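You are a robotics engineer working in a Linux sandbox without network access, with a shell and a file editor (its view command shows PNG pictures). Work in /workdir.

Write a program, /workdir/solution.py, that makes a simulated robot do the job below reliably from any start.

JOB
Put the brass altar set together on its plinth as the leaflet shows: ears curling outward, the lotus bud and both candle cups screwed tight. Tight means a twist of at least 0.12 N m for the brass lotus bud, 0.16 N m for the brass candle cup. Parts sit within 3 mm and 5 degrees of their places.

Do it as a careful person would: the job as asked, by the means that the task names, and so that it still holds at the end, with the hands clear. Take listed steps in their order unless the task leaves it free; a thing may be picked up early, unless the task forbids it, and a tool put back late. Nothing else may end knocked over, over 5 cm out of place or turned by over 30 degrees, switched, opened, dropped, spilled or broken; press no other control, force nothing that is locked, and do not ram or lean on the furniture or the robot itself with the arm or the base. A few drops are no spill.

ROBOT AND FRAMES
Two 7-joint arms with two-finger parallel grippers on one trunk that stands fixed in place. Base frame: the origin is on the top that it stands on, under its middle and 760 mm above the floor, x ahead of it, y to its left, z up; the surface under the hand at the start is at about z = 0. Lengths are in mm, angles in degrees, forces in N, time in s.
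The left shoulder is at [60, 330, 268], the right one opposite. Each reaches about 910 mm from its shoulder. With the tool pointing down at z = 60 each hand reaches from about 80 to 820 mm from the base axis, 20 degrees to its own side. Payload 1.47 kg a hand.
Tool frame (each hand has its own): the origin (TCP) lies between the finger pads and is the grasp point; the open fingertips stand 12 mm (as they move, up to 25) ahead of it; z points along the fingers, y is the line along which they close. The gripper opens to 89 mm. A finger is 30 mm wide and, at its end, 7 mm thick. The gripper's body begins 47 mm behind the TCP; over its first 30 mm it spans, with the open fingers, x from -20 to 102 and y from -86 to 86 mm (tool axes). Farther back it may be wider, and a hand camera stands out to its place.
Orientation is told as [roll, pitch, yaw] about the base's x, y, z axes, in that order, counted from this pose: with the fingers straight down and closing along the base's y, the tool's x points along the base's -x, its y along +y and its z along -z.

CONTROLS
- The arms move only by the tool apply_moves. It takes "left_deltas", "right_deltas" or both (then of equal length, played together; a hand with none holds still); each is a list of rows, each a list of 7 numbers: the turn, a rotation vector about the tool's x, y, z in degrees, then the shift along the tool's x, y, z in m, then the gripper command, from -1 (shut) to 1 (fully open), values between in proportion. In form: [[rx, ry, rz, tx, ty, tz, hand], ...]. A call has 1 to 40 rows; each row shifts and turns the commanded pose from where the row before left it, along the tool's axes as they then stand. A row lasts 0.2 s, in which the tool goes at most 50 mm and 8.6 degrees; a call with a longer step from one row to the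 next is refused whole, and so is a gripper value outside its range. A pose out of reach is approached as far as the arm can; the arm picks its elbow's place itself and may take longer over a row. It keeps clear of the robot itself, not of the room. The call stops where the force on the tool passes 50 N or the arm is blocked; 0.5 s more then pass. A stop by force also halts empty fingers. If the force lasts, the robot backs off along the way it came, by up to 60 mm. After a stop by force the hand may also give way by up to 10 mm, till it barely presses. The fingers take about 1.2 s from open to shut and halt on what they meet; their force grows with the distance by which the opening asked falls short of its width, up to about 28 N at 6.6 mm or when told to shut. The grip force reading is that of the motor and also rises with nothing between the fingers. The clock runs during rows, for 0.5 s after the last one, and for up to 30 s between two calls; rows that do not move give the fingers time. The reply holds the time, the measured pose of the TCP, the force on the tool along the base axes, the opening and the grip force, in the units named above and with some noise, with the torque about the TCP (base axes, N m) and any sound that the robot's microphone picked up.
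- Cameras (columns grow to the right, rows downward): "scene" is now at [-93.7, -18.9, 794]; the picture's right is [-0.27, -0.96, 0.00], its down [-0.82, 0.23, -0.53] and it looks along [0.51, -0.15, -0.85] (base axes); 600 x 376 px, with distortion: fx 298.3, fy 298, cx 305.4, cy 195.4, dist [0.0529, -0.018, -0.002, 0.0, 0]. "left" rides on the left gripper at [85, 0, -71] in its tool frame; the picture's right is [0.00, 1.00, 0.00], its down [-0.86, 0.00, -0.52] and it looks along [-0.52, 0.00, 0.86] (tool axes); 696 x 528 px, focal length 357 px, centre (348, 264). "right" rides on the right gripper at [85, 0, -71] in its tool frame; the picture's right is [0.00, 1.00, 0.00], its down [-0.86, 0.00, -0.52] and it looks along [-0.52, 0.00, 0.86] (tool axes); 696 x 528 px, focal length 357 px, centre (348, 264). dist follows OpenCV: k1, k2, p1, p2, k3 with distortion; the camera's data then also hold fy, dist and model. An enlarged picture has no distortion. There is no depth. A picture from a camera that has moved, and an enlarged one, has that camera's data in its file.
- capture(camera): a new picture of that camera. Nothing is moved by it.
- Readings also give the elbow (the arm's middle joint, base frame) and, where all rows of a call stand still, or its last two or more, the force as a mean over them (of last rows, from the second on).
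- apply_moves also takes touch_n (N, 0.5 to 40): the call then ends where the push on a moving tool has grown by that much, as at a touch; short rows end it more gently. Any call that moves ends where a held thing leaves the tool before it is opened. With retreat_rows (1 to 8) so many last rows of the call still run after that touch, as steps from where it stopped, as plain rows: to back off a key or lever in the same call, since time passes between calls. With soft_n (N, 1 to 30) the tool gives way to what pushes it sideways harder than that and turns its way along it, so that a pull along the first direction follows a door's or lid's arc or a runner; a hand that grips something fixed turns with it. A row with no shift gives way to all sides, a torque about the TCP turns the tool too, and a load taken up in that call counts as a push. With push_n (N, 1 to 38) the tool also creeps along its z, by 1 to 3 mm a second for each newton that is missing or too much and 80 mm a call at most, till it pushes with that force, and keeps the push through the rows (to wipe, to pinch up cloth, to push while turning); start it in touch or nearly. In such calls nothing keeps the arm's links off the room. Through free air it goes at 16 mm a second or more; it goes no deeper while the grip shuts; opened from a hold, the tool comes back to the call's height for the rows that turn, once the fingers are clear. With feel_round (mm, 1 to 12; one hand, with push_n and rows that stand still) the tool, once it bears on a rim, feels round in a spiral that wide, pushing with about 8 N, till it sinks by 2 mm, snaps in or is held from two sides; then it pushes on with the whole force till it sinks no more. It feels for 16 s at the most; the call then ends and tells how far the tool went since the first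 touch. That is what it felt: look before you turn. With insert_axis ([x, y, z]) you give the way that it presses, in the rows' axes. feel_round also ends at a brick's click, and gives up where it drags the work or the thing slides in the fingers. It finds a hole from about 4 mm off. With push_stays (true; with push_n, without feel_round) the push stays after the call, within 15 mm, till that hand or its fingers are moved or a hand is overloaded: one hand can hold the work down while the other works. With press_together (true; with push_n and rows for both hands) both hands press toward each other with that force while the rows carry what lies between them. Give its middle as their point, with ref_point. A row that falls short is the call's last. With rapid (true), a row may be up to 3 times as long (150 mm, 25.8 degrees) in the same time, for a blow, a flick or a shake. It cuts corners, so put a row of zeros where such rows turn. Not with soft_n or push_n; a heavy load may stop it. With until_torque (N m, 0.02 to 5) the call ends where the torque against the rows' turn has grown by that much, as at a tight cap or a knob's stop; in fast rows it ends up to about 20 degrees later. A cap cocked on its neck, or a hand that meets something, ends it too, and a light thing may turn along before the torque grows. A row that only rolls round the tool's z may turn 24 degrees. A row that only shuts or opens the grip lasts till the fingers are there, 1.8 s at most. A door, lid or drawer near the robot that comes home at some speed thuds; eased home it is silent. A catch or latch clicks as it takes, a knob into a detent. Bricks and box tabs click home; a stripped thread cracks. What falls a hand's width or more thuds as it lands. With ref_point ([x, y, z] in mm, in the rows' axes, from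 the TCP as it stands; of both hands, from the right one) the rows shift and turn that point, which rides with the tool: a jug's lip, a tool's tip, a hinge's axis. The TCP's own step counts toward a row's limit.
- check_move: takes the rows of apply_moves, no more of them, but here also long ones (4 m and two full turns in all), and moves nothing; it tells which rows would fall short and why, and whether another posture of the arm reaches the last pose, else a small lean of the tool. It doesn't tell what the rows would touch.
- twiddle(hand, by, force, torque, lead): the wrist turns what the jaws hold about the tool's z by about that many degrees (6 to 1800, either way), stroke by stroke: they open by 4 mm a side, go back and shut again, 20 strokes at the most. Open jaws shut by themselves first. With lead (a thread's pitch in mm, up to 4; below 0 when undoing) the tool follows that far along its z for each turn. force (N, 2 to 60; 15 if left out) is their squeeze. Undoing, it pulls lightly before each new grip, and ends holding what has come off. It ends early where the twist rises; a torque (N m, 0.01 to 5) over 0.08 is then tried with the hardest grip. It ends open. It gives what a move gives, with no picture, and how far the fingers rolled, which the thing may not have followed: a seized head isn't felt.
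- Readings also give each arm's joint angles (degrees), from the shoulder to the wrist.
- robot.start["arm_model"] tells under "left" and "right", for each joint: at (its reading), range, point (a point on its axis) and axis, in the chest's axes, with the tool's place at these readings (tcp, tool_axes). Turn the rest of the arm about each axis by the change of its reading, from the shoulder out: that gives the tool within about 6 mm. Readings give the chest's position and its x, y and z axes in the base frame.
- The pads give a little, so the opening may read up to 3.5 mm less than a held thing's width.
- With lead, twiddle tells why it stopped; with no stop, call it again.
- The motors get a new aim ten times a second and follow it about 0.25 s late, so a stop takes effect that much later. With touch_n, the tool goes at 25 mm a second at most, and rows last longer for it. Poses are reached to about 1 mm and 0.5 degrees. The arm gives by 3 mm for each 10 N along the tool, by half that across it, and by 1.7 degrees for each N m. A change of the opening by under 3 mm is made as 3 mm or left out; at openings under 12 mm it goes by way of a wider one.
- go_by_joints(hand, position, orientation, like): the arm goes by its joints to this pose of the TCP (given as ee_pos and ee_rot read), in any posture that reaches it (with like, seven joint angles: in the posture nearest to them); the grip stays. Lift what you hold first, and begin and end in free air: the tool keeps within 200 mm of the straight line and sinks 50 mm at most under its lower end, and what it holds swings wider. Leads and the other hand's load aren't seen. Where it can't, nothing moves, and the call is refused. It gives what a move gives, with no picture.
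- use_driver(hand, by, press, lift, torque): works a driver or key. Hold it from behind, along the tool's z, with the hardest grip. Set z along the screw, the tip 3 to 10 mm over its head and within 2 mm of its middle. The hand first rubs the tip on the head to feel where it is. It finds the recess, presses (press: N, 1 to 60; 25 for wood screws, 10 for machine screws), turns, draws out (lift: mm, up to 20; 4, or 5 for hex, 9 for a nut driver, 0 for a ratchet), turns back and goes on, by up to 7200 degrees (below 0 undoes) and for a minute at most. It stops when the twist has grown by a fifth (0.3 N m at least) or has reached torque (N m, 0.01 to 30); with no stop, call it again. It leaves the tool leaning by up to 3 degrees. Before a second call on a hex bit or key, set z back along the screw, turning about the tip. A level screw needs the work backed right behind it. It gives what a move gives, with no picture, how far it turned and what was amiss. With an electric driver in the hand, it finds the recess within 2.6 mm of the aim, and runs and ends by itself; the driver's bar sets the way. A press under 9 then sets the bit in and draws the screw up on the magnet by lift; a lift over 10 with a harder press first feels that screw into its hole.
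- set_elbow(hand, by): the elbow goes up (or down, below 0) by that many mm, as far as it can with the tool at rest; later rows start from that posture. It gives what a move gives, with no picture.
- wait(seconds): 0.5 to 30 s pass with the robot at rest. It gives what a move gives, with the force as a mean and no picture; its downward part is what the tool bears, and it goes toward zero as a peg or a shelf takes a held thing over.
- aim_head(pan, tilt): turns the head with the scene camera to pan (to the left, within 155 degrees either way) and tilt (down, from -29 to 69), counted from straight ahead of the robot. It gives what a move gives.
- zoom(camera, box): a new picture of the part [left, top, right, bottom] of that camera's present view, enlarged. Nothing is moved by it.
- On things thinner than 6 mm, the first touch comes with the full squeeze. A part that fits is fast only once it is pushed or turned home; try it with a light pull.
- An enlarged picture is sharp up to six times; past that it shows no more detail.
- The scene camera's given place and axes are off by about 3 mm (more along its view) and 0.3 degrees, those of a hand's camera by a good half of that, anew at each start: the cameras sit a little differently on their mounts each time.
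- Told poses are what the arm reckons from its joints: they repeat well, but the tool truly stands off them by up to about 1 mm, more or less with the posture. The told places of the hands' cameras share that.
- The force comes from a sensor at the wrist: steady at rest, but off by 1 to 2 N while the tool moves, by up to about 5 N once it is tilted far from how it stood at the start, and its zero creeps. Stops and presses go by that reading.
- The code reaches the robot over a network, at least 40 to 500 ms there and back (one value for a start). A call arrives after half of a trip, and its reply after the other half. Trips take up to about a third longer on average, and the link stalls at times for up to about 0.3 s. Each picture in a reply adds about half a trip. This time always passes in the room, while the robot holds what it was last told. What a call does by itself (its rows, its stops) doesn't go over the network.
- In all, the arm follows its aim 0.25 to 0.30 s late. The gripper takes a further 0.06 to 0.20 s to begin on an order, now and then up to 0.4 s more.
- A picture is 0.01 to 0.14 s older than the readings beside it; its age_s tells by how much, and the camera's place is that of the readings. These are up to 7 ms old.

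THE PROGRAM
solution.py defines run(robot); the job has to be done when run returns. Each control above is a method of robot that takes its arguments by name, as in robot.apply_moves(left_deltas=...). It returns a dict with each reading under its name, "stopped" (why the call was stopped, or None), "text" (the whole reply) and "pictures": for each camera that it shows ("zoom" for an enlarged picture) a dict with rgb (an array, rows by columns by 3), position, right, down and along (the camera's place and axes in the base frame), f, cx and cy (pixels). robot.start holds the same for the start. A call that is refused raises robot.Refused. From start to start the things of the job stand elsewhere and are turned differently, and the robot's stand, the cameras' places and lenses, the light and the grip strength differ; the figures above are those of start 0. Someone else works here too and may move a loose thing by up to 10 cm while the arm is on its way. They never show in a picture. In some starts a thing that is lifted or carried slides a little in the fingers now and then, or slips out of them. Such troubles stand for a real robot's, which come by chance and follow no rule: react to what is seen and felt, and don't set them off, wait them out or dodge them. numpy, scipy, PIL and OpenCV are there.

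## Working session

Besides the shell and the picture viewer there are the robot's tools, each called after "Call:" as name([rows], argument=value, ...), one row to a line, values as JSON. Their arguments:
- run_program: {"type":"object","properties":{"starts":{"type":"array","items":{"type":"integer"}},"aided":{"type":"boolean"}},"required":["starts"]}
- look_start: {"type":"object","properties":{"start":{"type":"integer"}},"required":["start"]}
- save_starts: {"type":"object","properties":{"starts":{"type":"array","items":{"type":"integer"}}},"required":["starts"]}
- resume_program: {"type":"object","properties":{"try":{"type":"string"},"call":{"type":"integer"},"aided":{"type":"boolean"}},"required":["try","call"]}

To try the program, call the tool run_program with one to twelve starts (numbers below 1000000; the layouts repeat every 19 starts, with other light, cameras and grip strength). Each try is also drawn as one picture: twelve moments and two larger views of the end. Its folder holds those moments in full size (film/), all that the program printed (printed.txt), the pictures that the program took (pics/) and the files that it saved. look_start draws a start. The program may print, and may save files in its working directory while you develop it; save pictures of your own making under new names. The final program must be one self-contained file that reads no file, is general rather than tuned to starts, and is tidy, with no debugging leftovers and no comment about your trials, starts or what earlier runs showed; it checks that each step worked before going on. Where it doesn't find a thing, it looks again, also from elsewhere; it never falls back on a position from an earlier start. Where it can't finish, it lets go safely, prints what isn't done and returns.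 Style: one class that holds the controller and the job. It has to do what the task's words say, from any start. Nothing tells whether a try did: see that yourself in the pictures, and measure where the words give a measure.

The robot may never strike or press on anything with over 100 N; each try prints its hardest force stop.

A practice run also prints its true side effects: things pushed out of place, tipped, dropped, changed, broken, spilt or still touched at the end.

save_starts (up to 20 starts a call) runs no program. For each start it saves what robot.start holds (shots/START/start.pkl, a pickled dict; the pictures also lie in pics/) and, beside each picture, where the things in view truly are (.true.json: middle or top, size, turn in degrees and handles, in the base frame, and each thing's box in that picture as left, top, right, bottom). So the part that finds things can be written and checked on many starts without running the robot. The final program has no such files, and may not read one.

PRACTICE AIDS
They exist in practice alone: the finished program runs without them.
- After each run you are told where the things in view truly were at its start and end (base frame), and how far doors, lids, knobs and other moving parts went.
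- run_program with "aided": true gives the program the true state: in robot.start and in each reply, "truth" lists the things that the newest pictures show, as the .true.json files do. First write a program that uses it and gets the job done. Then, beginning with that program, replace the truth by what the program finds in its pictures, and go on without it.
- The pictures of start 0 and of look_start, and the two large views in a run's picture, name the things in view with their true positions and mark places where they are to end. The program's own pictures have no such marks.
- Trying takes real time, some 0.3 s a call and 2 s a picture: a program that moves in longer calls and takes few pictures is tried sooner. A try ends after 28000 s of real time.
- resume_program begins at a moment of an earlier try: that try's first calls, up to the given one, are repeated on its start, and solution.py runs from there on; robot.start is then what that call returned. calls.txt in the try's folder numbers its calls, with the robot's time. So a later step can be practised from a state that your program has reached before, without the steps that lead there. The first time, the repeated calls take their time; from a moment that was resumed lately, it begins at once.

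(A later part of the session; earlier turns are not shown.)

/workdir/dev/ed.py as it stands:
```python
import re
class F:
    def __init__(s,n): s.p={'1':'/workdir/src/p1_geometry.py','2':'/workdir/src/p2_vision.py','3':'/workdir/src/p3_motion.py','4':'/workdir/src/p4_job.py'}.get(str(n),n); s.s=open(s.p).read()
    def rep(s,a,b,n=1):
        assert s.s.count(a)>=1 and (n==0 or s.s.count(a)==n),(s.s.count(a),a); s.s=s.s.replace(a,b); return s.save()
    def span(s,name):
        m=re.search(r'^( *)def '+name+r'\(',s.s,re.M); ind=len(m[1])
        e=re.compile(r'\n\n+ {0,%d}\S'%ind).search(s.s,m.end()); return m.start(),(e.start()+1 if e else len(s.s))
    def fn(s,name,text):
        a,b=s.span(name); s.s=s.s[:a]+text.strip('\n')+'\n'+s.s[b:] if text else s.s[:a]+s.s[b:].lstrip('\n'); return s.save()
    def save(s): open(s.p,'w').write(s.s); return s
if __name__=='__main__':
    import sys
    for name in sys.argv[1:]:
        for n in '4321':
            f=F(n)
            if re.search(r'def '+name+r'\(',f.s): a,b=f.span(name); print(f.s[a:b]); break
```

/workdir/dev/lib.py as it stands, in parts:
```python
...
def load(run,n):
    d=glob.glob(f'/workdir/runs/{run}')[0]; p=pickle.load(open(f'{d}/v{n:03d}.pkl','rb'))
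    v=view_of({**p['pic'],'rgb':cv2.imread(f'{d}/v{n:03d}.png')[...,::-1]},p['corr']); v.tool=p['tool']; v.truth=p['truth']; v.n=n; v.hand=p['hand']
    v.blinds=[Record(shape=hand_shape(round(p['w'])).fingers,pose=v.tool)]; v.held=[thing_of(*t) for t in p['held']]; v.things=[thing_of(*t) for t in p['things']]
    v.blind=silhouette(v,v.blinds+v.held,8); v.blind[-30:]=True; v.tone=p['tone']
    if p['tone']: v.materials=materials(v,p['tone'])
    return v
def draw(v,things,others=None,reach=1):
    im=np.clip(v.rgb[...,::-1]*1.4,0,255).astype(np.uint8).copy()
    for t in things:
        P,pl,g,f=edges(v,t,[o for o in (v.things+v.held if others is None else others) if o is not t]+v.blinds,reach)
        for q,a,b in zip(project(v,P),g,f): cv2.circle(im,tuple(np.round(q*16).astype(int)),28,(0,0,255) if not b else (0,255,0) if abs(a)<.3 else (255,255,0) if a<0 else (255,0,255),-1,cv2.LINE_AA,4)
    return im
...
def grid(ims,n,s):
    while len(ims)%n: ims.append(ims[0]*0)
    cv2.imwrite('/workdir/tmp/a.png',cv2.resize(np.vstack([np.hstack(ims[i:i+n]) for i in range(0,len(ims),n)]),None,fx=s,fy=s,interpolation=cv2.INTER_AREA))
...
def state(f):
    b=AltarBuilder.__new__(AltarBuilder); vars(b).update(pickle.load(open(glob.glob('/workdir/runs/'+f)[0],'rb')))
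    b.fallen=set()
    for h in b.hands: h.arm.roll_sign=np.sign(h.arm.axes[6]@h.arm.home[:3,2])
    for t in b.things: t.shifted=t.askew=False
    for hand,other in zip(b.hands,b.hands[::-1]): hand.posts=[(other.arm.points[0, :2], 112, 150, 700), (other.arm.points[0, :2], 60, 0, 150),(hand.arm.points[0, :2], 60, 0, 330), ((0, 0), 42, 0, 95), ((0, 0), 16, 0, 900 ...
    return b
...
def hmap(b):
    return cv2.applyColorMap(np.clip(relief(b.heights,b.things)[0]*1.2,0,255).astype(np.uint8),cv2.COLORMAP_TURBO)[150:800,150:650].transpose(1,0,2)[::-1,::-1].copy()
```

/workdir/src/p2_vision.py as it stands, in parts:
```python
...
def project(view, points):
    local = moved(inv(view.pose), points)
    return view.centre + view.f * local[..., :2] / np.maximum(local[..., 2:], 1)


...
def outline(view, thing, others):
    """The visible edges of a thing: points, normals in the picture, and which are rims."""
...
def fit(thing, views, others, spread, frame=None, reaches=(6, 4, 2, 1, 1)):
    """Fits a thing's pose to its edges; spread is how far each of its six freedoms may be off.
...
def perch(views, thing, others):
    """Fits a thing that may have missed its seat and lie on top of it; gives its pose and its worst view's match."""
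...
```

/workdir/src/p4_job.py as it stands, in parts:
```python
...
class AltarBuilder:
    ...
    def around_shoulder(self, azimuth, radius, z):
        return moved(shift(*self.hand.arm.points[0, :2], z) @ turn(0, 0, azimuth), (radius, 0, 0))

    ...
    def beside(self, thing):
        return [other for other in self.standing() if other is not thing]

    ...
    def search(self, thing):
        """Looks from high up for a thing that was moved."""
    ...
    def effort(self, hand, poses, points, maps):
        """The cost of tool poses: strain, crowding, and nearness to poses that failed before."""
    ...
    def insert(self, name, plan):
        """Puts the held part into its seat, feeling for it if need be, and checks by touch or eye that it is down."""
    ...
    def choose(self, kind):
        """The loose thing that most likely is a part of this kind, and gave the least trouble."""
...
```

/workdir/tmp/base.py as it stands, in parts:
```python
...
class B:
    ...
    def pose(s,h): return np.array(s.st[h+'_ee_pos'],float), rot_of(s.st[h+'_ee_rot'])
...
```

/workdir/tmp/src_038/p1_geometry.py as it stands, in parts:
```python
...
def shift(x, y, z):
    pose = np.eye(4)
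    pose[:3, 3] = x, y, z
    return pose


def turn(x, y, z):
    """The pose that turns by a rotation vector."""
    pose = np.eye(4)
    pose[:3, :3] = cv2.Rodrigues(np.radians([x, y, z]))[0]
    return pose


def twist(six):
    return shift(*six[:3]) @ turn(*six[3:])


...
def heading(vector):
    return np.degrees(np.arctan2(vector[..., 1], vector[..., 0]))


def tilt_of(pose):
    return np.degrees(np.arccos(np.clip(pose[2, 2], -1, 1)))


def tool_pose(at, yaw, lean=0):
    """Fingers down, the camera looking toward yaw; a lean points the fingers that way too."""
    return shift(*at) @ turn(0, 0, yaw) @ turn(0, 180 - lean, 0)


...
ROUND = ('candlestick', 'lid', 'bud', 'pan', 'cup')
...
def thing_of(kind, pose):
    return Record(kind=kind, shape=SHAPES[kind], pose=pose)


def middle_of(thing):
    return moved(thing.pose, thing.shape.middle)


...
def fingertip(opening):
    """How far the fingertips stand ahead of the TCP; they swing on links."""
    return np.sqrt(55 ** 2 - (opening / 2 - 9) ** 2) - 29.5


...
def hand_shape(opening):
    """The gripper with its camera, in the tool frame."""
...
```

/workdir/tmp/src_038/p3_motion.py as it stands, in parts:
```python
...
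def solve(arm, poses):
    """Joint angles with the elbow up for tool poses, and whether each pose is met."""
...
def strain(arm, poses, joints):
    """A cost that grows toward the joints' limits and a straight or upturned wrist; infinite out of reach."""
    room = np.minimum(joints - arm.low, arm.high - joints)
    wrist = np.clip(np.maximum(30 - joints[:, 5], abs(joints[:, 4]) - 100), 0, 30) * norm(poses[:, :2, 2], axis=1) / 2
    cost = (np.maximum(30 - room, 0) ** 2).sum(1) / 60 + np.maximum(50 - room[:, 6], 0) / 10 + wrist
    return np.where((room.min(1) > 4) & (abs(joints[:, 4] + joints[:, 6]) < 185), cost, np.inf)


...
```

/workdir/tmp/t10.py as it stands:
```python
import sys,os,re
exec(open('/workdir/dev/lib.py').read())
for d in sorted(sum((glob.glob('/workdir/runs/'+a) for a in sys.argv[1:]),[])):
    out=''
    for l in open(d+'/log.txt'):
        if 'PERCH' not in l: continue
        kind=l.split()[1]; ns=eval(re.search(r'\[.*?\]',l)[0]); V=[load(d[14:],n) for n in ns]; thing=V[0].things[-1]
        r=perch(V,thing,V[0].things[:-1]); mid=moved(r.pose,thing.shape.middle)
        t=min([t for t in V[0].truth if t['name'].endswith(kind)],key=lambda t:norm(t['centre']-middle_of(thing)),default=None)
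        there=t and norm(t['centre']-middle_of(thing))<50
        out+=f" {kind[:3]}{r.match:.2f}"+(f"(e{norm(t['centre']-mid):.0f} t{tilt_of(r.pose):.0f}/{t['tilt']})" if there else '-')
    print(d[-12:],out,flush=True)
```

```bash
cd /workdir && python3 - <<'E'
import sys; sys.path.insert(0,'dev')
from ed import F
F(2).rep("check.match * (check.count > 25)","check.match * min(check.count / 70, 1)")
F(4).rep('''            results = [fit(thing, views, self.beside(thing), spread)]
            if thing.kind == 'ear' and results[0].match < 0.7:  # it may lean in its slot
                results.append(fit(thing, views, self.beside(thing), (4, 4, 0.1, 0.1, 6, 3), thing.pose))
            result = Record(kind=thing.kind, **vars(max(results, key=lambda result: result.match)))
''','''            result = fit(thing, views, self.beside(thing), spread)
            if thing.kind == 'ear':  # it may lean in its slot
                leaning = fit(thing, views, self.beside(thing), (4, 4, 0.1, 0.1, 6, 3), thing.pose)
                result = leaning if leaning.match > result.match + 0.1 and tilt_of(leaning.pose) > 4 else result
            result.kind = thing.kind
''')
E
(OMP_NUM_THREADS=1 python3 tmp/t10.py '039_start10[34]' > tmp/o1 2>&1 & OMP_NUM_THREADS=1 python3 tmp/t10.py '039_start10[57]' > tmp/o2 2>&1; wait); cat tmp/o1 tmp/o2;  python3 - <<'E'
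exec(open('/workdir/dev/lib.py').read())
import re
for d in glob.glob('/workdir/runs/03[78]_*'):
  for m in re.finditer(r'fit measure ear \[(\d+)\] m=(\S+)',open(d+'/log.txt').read()):
    v=load(d[14:],int(m[1])); t=min([t for t in v.things if t.kind=='ear'],key=lambda t:norm(project(v,middle_of(t))-(348,264))); o=[x for x in v.things if x is not t]
    r=fit(t,[v],o,(4,4,.1,.1,6,3),t.pose); print(f'{r.match-float(m[2]):.2f}/{tilt_of(r.pose):.1f}',end=' ')
E
```

```text
039_start103  can0.80(e2 t0/0) cen0.79(e1 t8/8) ear0.21- ear0.09- ear0.16- ear0.11- ear0.11- ear0.80(e1 t19/19)
039_start104  can0.69(e1 t13/14) cen0.71(e1 t0/0) ear0.80(e2 t2/0) lid0.86(e1 t28/27) lid0.70(e1 t2/0) lid0.75(e1 t24/25) bud0.22- bud0.28- bud0.29- bud0.20- pan0.98(e1 t0/0) pan0.13- pan0.13- cup0.85(e2 t36/37) cup0.95(e1 t70/70) cup0.94(e1 t69/70) cup0.89(e1 t70/70) cup0.88(e1 t70/70) cup0.92(e1 t69/70) cup0.87(e1 t70/70) cup0.93(e1 t70/70)
039_start105  can0.82(e1 t8/8) cen0.67(e1 t1/0) ear0.87(e2 t1/0) lid0.71(e2 t2/0) lid0.67(e1 t25/23) lid0.55(e2 t3/0) bud0.23- bud0.23- bud0.37- bud0.18- bud0.20- bud0.23- bud0.18- bud0.16- bud0.19- bud0.18- bud0.19- bud0.19-
039_start107  can0.66(e1 t13/13) cen0.80(e1 t0/0) ear0.70(e3 t3/0) lid0.94(e1 t18/18) lid0.79(e1 t12/15) lid0.79(e2 t39/44) lid0.76(e1 t42/44) bud0.59- bud0.26- bud0.50- bud0.34- bud0.53- bud0.20- pan0.76(e1 t1/0) pan0.14- pan0.13- cup0.22- cup0.30- cup0.41(e2 t84/84) cup0.41(e1 t83/84)
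-0.00/0.3 -0.06/0.5 0.02/0.5 -0.08/0.4 0.02/0.6 -0.00/0.8 0.05/0.8 -0.03/0.9 -0.00/0.1 0.00/0.4 0.07/0.8 0.05/0.2 -0.00/0.2 -0.01/0.6 0.03/0.2 0.04/0.5 -0.08/0.3 0.01/0.6 -0.03/0.3 0.01/0.2 -0.00/0.1 -0.04/0.6 0.04/0.6 -0.01/0.4 0.00/0.4 0.02/0.4 -0.05/0.4 -0.01/0.6 -0.03/0.2 -0.02/0.6 0.02/0.3 0.04/0.4 -0.01/0.1 0.05/0.4 0.10/0.5 -0.02/0.3 0.08/0.6 -0.03/0.3 -0.01/0.1 -0.02/0.5 0.02/0.4 
```

```bash
cd /workdir && python3 - <<'E'
exec(open('/workdir/dev/lib.py').read())
import re
ims=[]
L=[l for l in open('/workdir/runs/039_start107/log.txt') if 'PERCH bud' in l or 'PERCH cup' in l]
for l in L[0],L[4],L[-1]:
    ns=eval(re.search(r'\[.*?\]',l)[0]); V=[load('039_start107',n) for n in ns]; thing=V[0].things[-1]
    r=perch(V,thing,V[0].things[:-1]); t=thing_of(thing.kind,r.pose); print(middle_of(t)-middle_of(thing),tilt_of(r.pose),[len(outline(v,t,V[0].things[:-1]+v.blinds)[0]) for v in V])
    ims+=[draw(v,[t],V[0].things[:-1]) for v in V]
grid(ims[::2]+ims[1::2],3,0.55)
E
```

```text
[ 10.6   -8.98 -28.29] 4.279144928777545 [58, 64]
[  1.74  -3.32 -19.49] 72.04106576979238 [61, 75]
[-29.09 -17.87  -4.49] 83.26006036618394 [138, 32]
```

View /workdir/tmp/a.png

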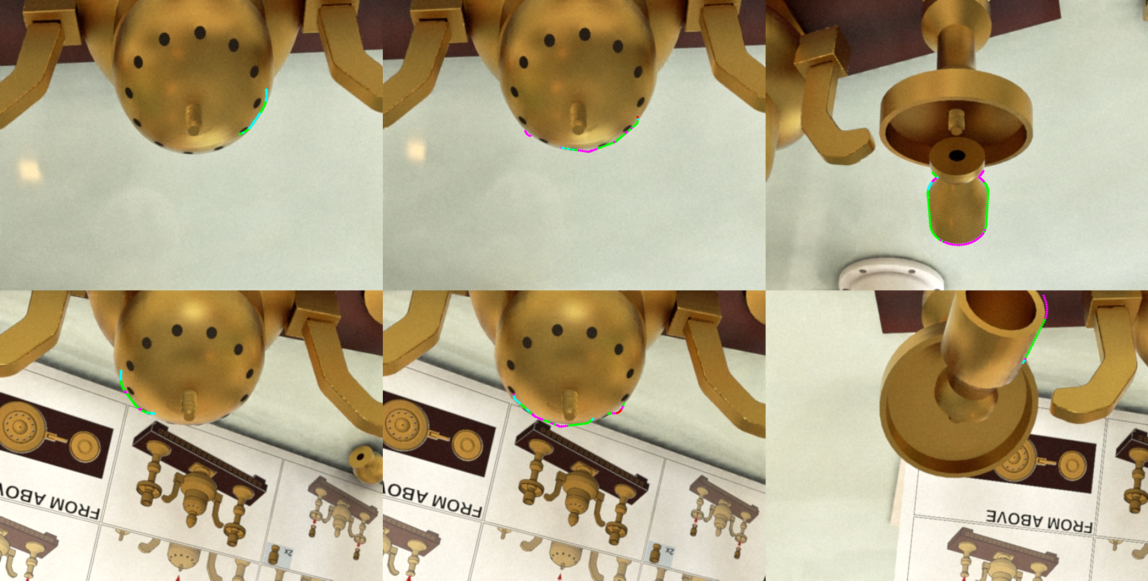

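```bash
cd /workdir && python3 - <<'E'
import sys; sys.path.insert(0,'dev')
from ed import F
F(2).fn('perch','''
def perch(views, thing, others):
    """Fits a thing that may have missed its seat and lie on top of it; gives its pose and its worst view's match."""
    frame, spread = shift(*middle_of(thing)), (8, 8, 8, 12, 12, 0.01 if thing.kind in ROUND else 12)
    guesses = [turn(0, 0, toward) @ twist((off, 0, z, 0, tilt, 0)) @ turn(0, 0, -toward) for toward in range(0, 360, 45)
               for off, z, tilt in ((8, 6, 10), (12, 6, -25), (22, 6, 0), (25, 6, 30), (32, -4, 70))]
    best = Record(match=0)
    for guess in [np.eye(4)] + guesses:
        trial = thing_of(thing.kind, frame @ guess @ inv(frame) @ thing.pose)
        trial.pose = fit(trial, views, others, spread, reaches=(12, 9, 7, 5, 3, 2, 1, 1)).pose
        checks = [fit(trial, [view], others, (0.3, 0.3, 0.3, 0.1, 0.1, 0.1), reaches=(1,)) for view in views]
        match, miss = min(check.match * (check.count > 25) for check in checks), middle_of(trial) - middle_of(thing)
        if match > best.match and norm(miss) < 45 and miss[2] > -12:
            best = Record(pose=trial.pose, match=match)
    return best
''')
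F(2).rep("    best = Record(match=0)\n","    best = Record(pose=thing.pose, match=0)\n")
E
cat > tmp/t11.py <<'E'
exec(open('/workdir/dev/lib.py').read())
f=sorted(glob.glob('/workdir/runs/039_start105/mount_*.pkl'),key=lambda f:int(f.split('_')[-1][:-4]))[-1]
b=state(f[14:]); b.failures=[]; t=b.choose('bud'); print(middle_of(t),tilt_of(t.pose),heading(t.pose[:3,2])); h=b.builder; print(h.arm.low,h.arm.high)
maps=b.maps(t)
for r in 85,100,120,140,170:
  for az in -76,-30,30,76:
    at=b.around_shoulder(az,r,7); out=[]
    for lean in 0,15,25,35,45,55:
        poses=np.array([tool_pose(at,yaw,s*lean)@shift(0,0,-fingertip(0)-14*np.sin(np.radians(lean))) for yaw in range(0,360,15) for s in(1,-1)])
        j,met=solve(h.arm,poses); s=np.where(met,strain(h.arm,poses,j),np.inf); e=b.effort(h,poses,hand_shape(0).skin,maps)
        out.append(f'{lean}:{s.min():.0f}/{e.min():.0f}')
    print(r,az,*out,j[s.argmin()].round())
cv2.imwrite('/workdir/tmp/a.png',hmap(b))
E
python3 tmp/t11.py
```

```text
[  84.   -426.     12.45] 90.0 -111.1764705882353
[-175. -116. -175.   28. -175.  -95. -185.] [175. 118. 175. 181. 175. 178. 185.]
85 -76 0:inf/inf 15:inf/inf 25:inf/inf 35:7/18 45:2/29 55:0/25 [-76.  12.   0. 153.  -0.  70.  -0.]
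85 -30 0:inf/inf 15:inf/inf 25:inf/inf 35:7/19 45:2/28 55:0/25 [-30.  12.   0. 153.   0.  70.   0.]
85 30 0:inf/inf 15:inf/inf 25:inf/inf 35:7/18 45:2/28 55:0/24 [ 30.  12.   0. 153.   0.  70.   0.]
85 76 0:inf/inf 15:inf/inf 25:inf/inf 35:7/18 45:2/27 55:0/23 [ 76.  12.  -0. 153.   0.  70.   0.]
100 -76 0:inf/inf 15:inf/inf 25:inf/inf 35:5/11 45:1/22 55:0/19 [-82.  14.  -4. 151.   5.  71.   1.]
100 -30 0:inf/inf 15:inf/inf 25:inf/inf 35:5/13 45:1/22 55:0/19 [-36.  13.  -4. 151.   5.  71.   1.]
100 30 0:inf/inf 15:inf/inf 25:inf/inf 35:5/11 45:1/22 55:0/18 [ 24.  13.  -4. 151.   5.  71.   1.]
100 76 0:inf/inf 15:inf/inf 25:inf/inf 35:5/11 45:1/22 55:0/18 [ 76.  14.  -0. 151.   0.  71.   0.]
120 -76 0:inf/inf 15:inf/inf 25:9/9 35:3/3 45:0/13 55:0/15 [-91.  14. -12. 151.  16.  71.   2.]
120 -30 0:inf/inf 15:inf/inf 25:9/13 35:3/6 45:0/15 55:0/15 [-41.  15.  -8. 149.  11.  72.   1.]
120 30 0:inf/inf 15:inf/inf 25:9/9 35:3/3 45:0/13 55:0/13 [ 19.  15.  -8. 149.  11.  72.   1.]
120 76 0:inf/inf 15:inf/inf 25:9/9 35:3/3 45:0/13 55:0/14 [ 65.  15.  -8. 149.  11.  72.   1.]
140 -76 0:inf/inf 15:inf/inf 25:6/6 35:2/2 45:0/9 55:0/13 [-90.  16. -12. 147.  18.  72.   3.]
140 -30 0:inf/inf 15:inf/inf 25:6/24 35:2/19 45:0/15 55:0/18 [-45.  16. -12. 148.  18.  72.   3.]
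140 30 0:inf/inf 15:inf/inf 25:6/7 35:2/2 45:0/9 55:0/12 [ 15.  16. -12. 148.  18.  72.   3.]
140 76 0:inf/inf 15:inf/inf 25:6/6 35:2/2 45:0/9 55:0/14 [ 61.  16. -12. 148.  19.  72.   3.]
170 -76 0:inf/inf 15:9/9 25:3/3 35:0/1 45:0/7 55:0/12 [-92.  17. -16. 146.  26.  73.   4.]
170 -30 0:inf/inf 15:9/111 25:3/84 35:0/69 45:0/62 55:0/27 [-47.  17. -16. 147.  27.  73.   4.]
170 30 0:inf/inf 15:9/10 25:3/5 35:0/1 45:0/7 55:0/11 [ 13.  17. -16. 147.  27.  73.   4.]
170 76 0:inf/inf 15:9/9 25:3/3 35:0/2 45:0/8 55:0/14 [ 59.  17. -17. 147.  27.  72.   4.]
```

View /workdir/tmp/a.png

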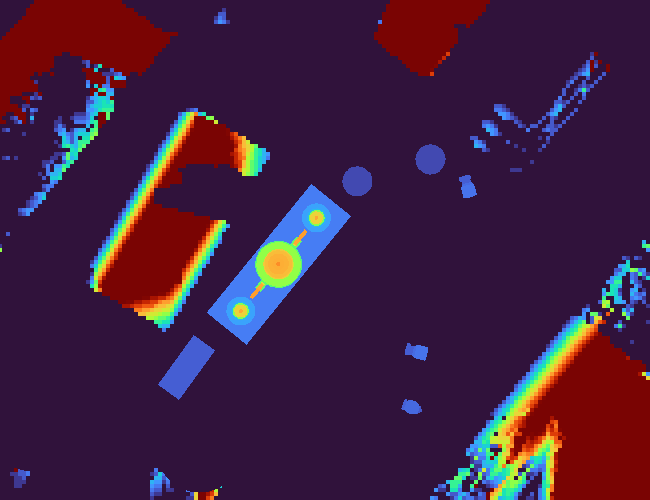

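```bash
cd /workdir && wc -l src/*.py && cat build.sh && python3 dev/ed.py plan_drag && cat tmp/t11.py
```

```text
  214 src/p1_geometry.py
  446 src/p2_vision.py
  121 src/p3_motion.py
 1026 src/p4_job.py
 1807 total
#!/bin/sh
cd /workdir; cat src/p1_geometry.py src/p2_vision.py src/p3_motion.py src/p4_job.py > solution.py
for t in "$@"; do cat dev/$t.py >> solution.py; done
python3 -c "import solution" && wc -l solution.py
    def plan_drag(self, thing):
        """The hand and pose that press on a part with shut fingertips, and the pull toward the open."""
        maps, level = self.maps(thing), self.level_at(middle_of(thing))
        pulls = ring(35, 0)
        ways = np.linspace(0, pulls, 7, axis=1)[:, 1:, None] + moved(thing.pose, thing.shape.points)
        gaps = [norm(ways[..., :2] - at, axis=-1) - radius for at, radius, *_ in self.hand.posts[1:]]
        gaps.append(under(ndimage.distance_transform_edt(maps[0] <= level + 1), ways) * CELL)
        pull = shift(*pulls[np.log(np.maximum(np.min(gaps, 0), 0.2)).sum((1, 2)).argmax()])
        spots = [(*moved(thing.pose, (0, 0, share * thing.shape.middle[2]))[:2], level + 7) for share in (1, 0.8, 1.2)]
        stances = (0, 0), (0, -9), (0, 9), (25, -14), (-25, 14)
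        poses = np.array([tool_pose(spot, yaw, lean) @ shift(offset, 0, -fingertip(0))
                          for (lean, offset), spot, yaw in product(stances, spots, range(0, 360, 15))])
        for hand in self.by_rank():
            costs = sum(self.effort(hand, ends, hand_shape(0).skin, maps) for ends in (poses, pull @ poses))
            if costs.min() < DEAREST:
                return Record(hand=hand, pose=poses[np.argmin(costs + 40 * (1 + poses[:, 2, 2]))], pull=pull)
        return None

exec(open('/workdir/dev/lib.py').read())
f=sorted(glob.glob('/workdir/runs/039_start105/mount_*.pkl'),key=lambda f:int(f.split('_')[-1][:-4]))[-1]
b=state(f[14:]); b.failures=[]; t=b.choose('bud'); print(middle_of(t),tilt_of(t.pose),heading(t.pose[:3,2])); h=b.builder; print(h.arm.low,h.arm.high)
maps=b.maps(t)
for r in 85,100,120,140,170:
  for az in -76,-30,30,76:
    at=b.around_shoulder(az,r,7); out=[]
    for lean in 0,15,25,35,45,55:
        poses=np.array([tool_pose(at,yaw,s*lean)@shift(0,0,-fingertip(0)-14*np.sin(np.radians(lean))) for yaw in range(0,360,15) for s in(1,-1)])
        j,met=solve(h.arm,poses); s=np.where(met,strain(h.arm,poses,j),np.inf); e=b.effort(h,poses,hand_shape(0).skin,maps)
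        out.append(f'{lean}:{s.min():.0f}/{e.min():.0f}')
    print(r,az,*out,j[s.argmin()].round())
cv2.imwrite('/workdir/tmp/a.png',hmap(b))
```

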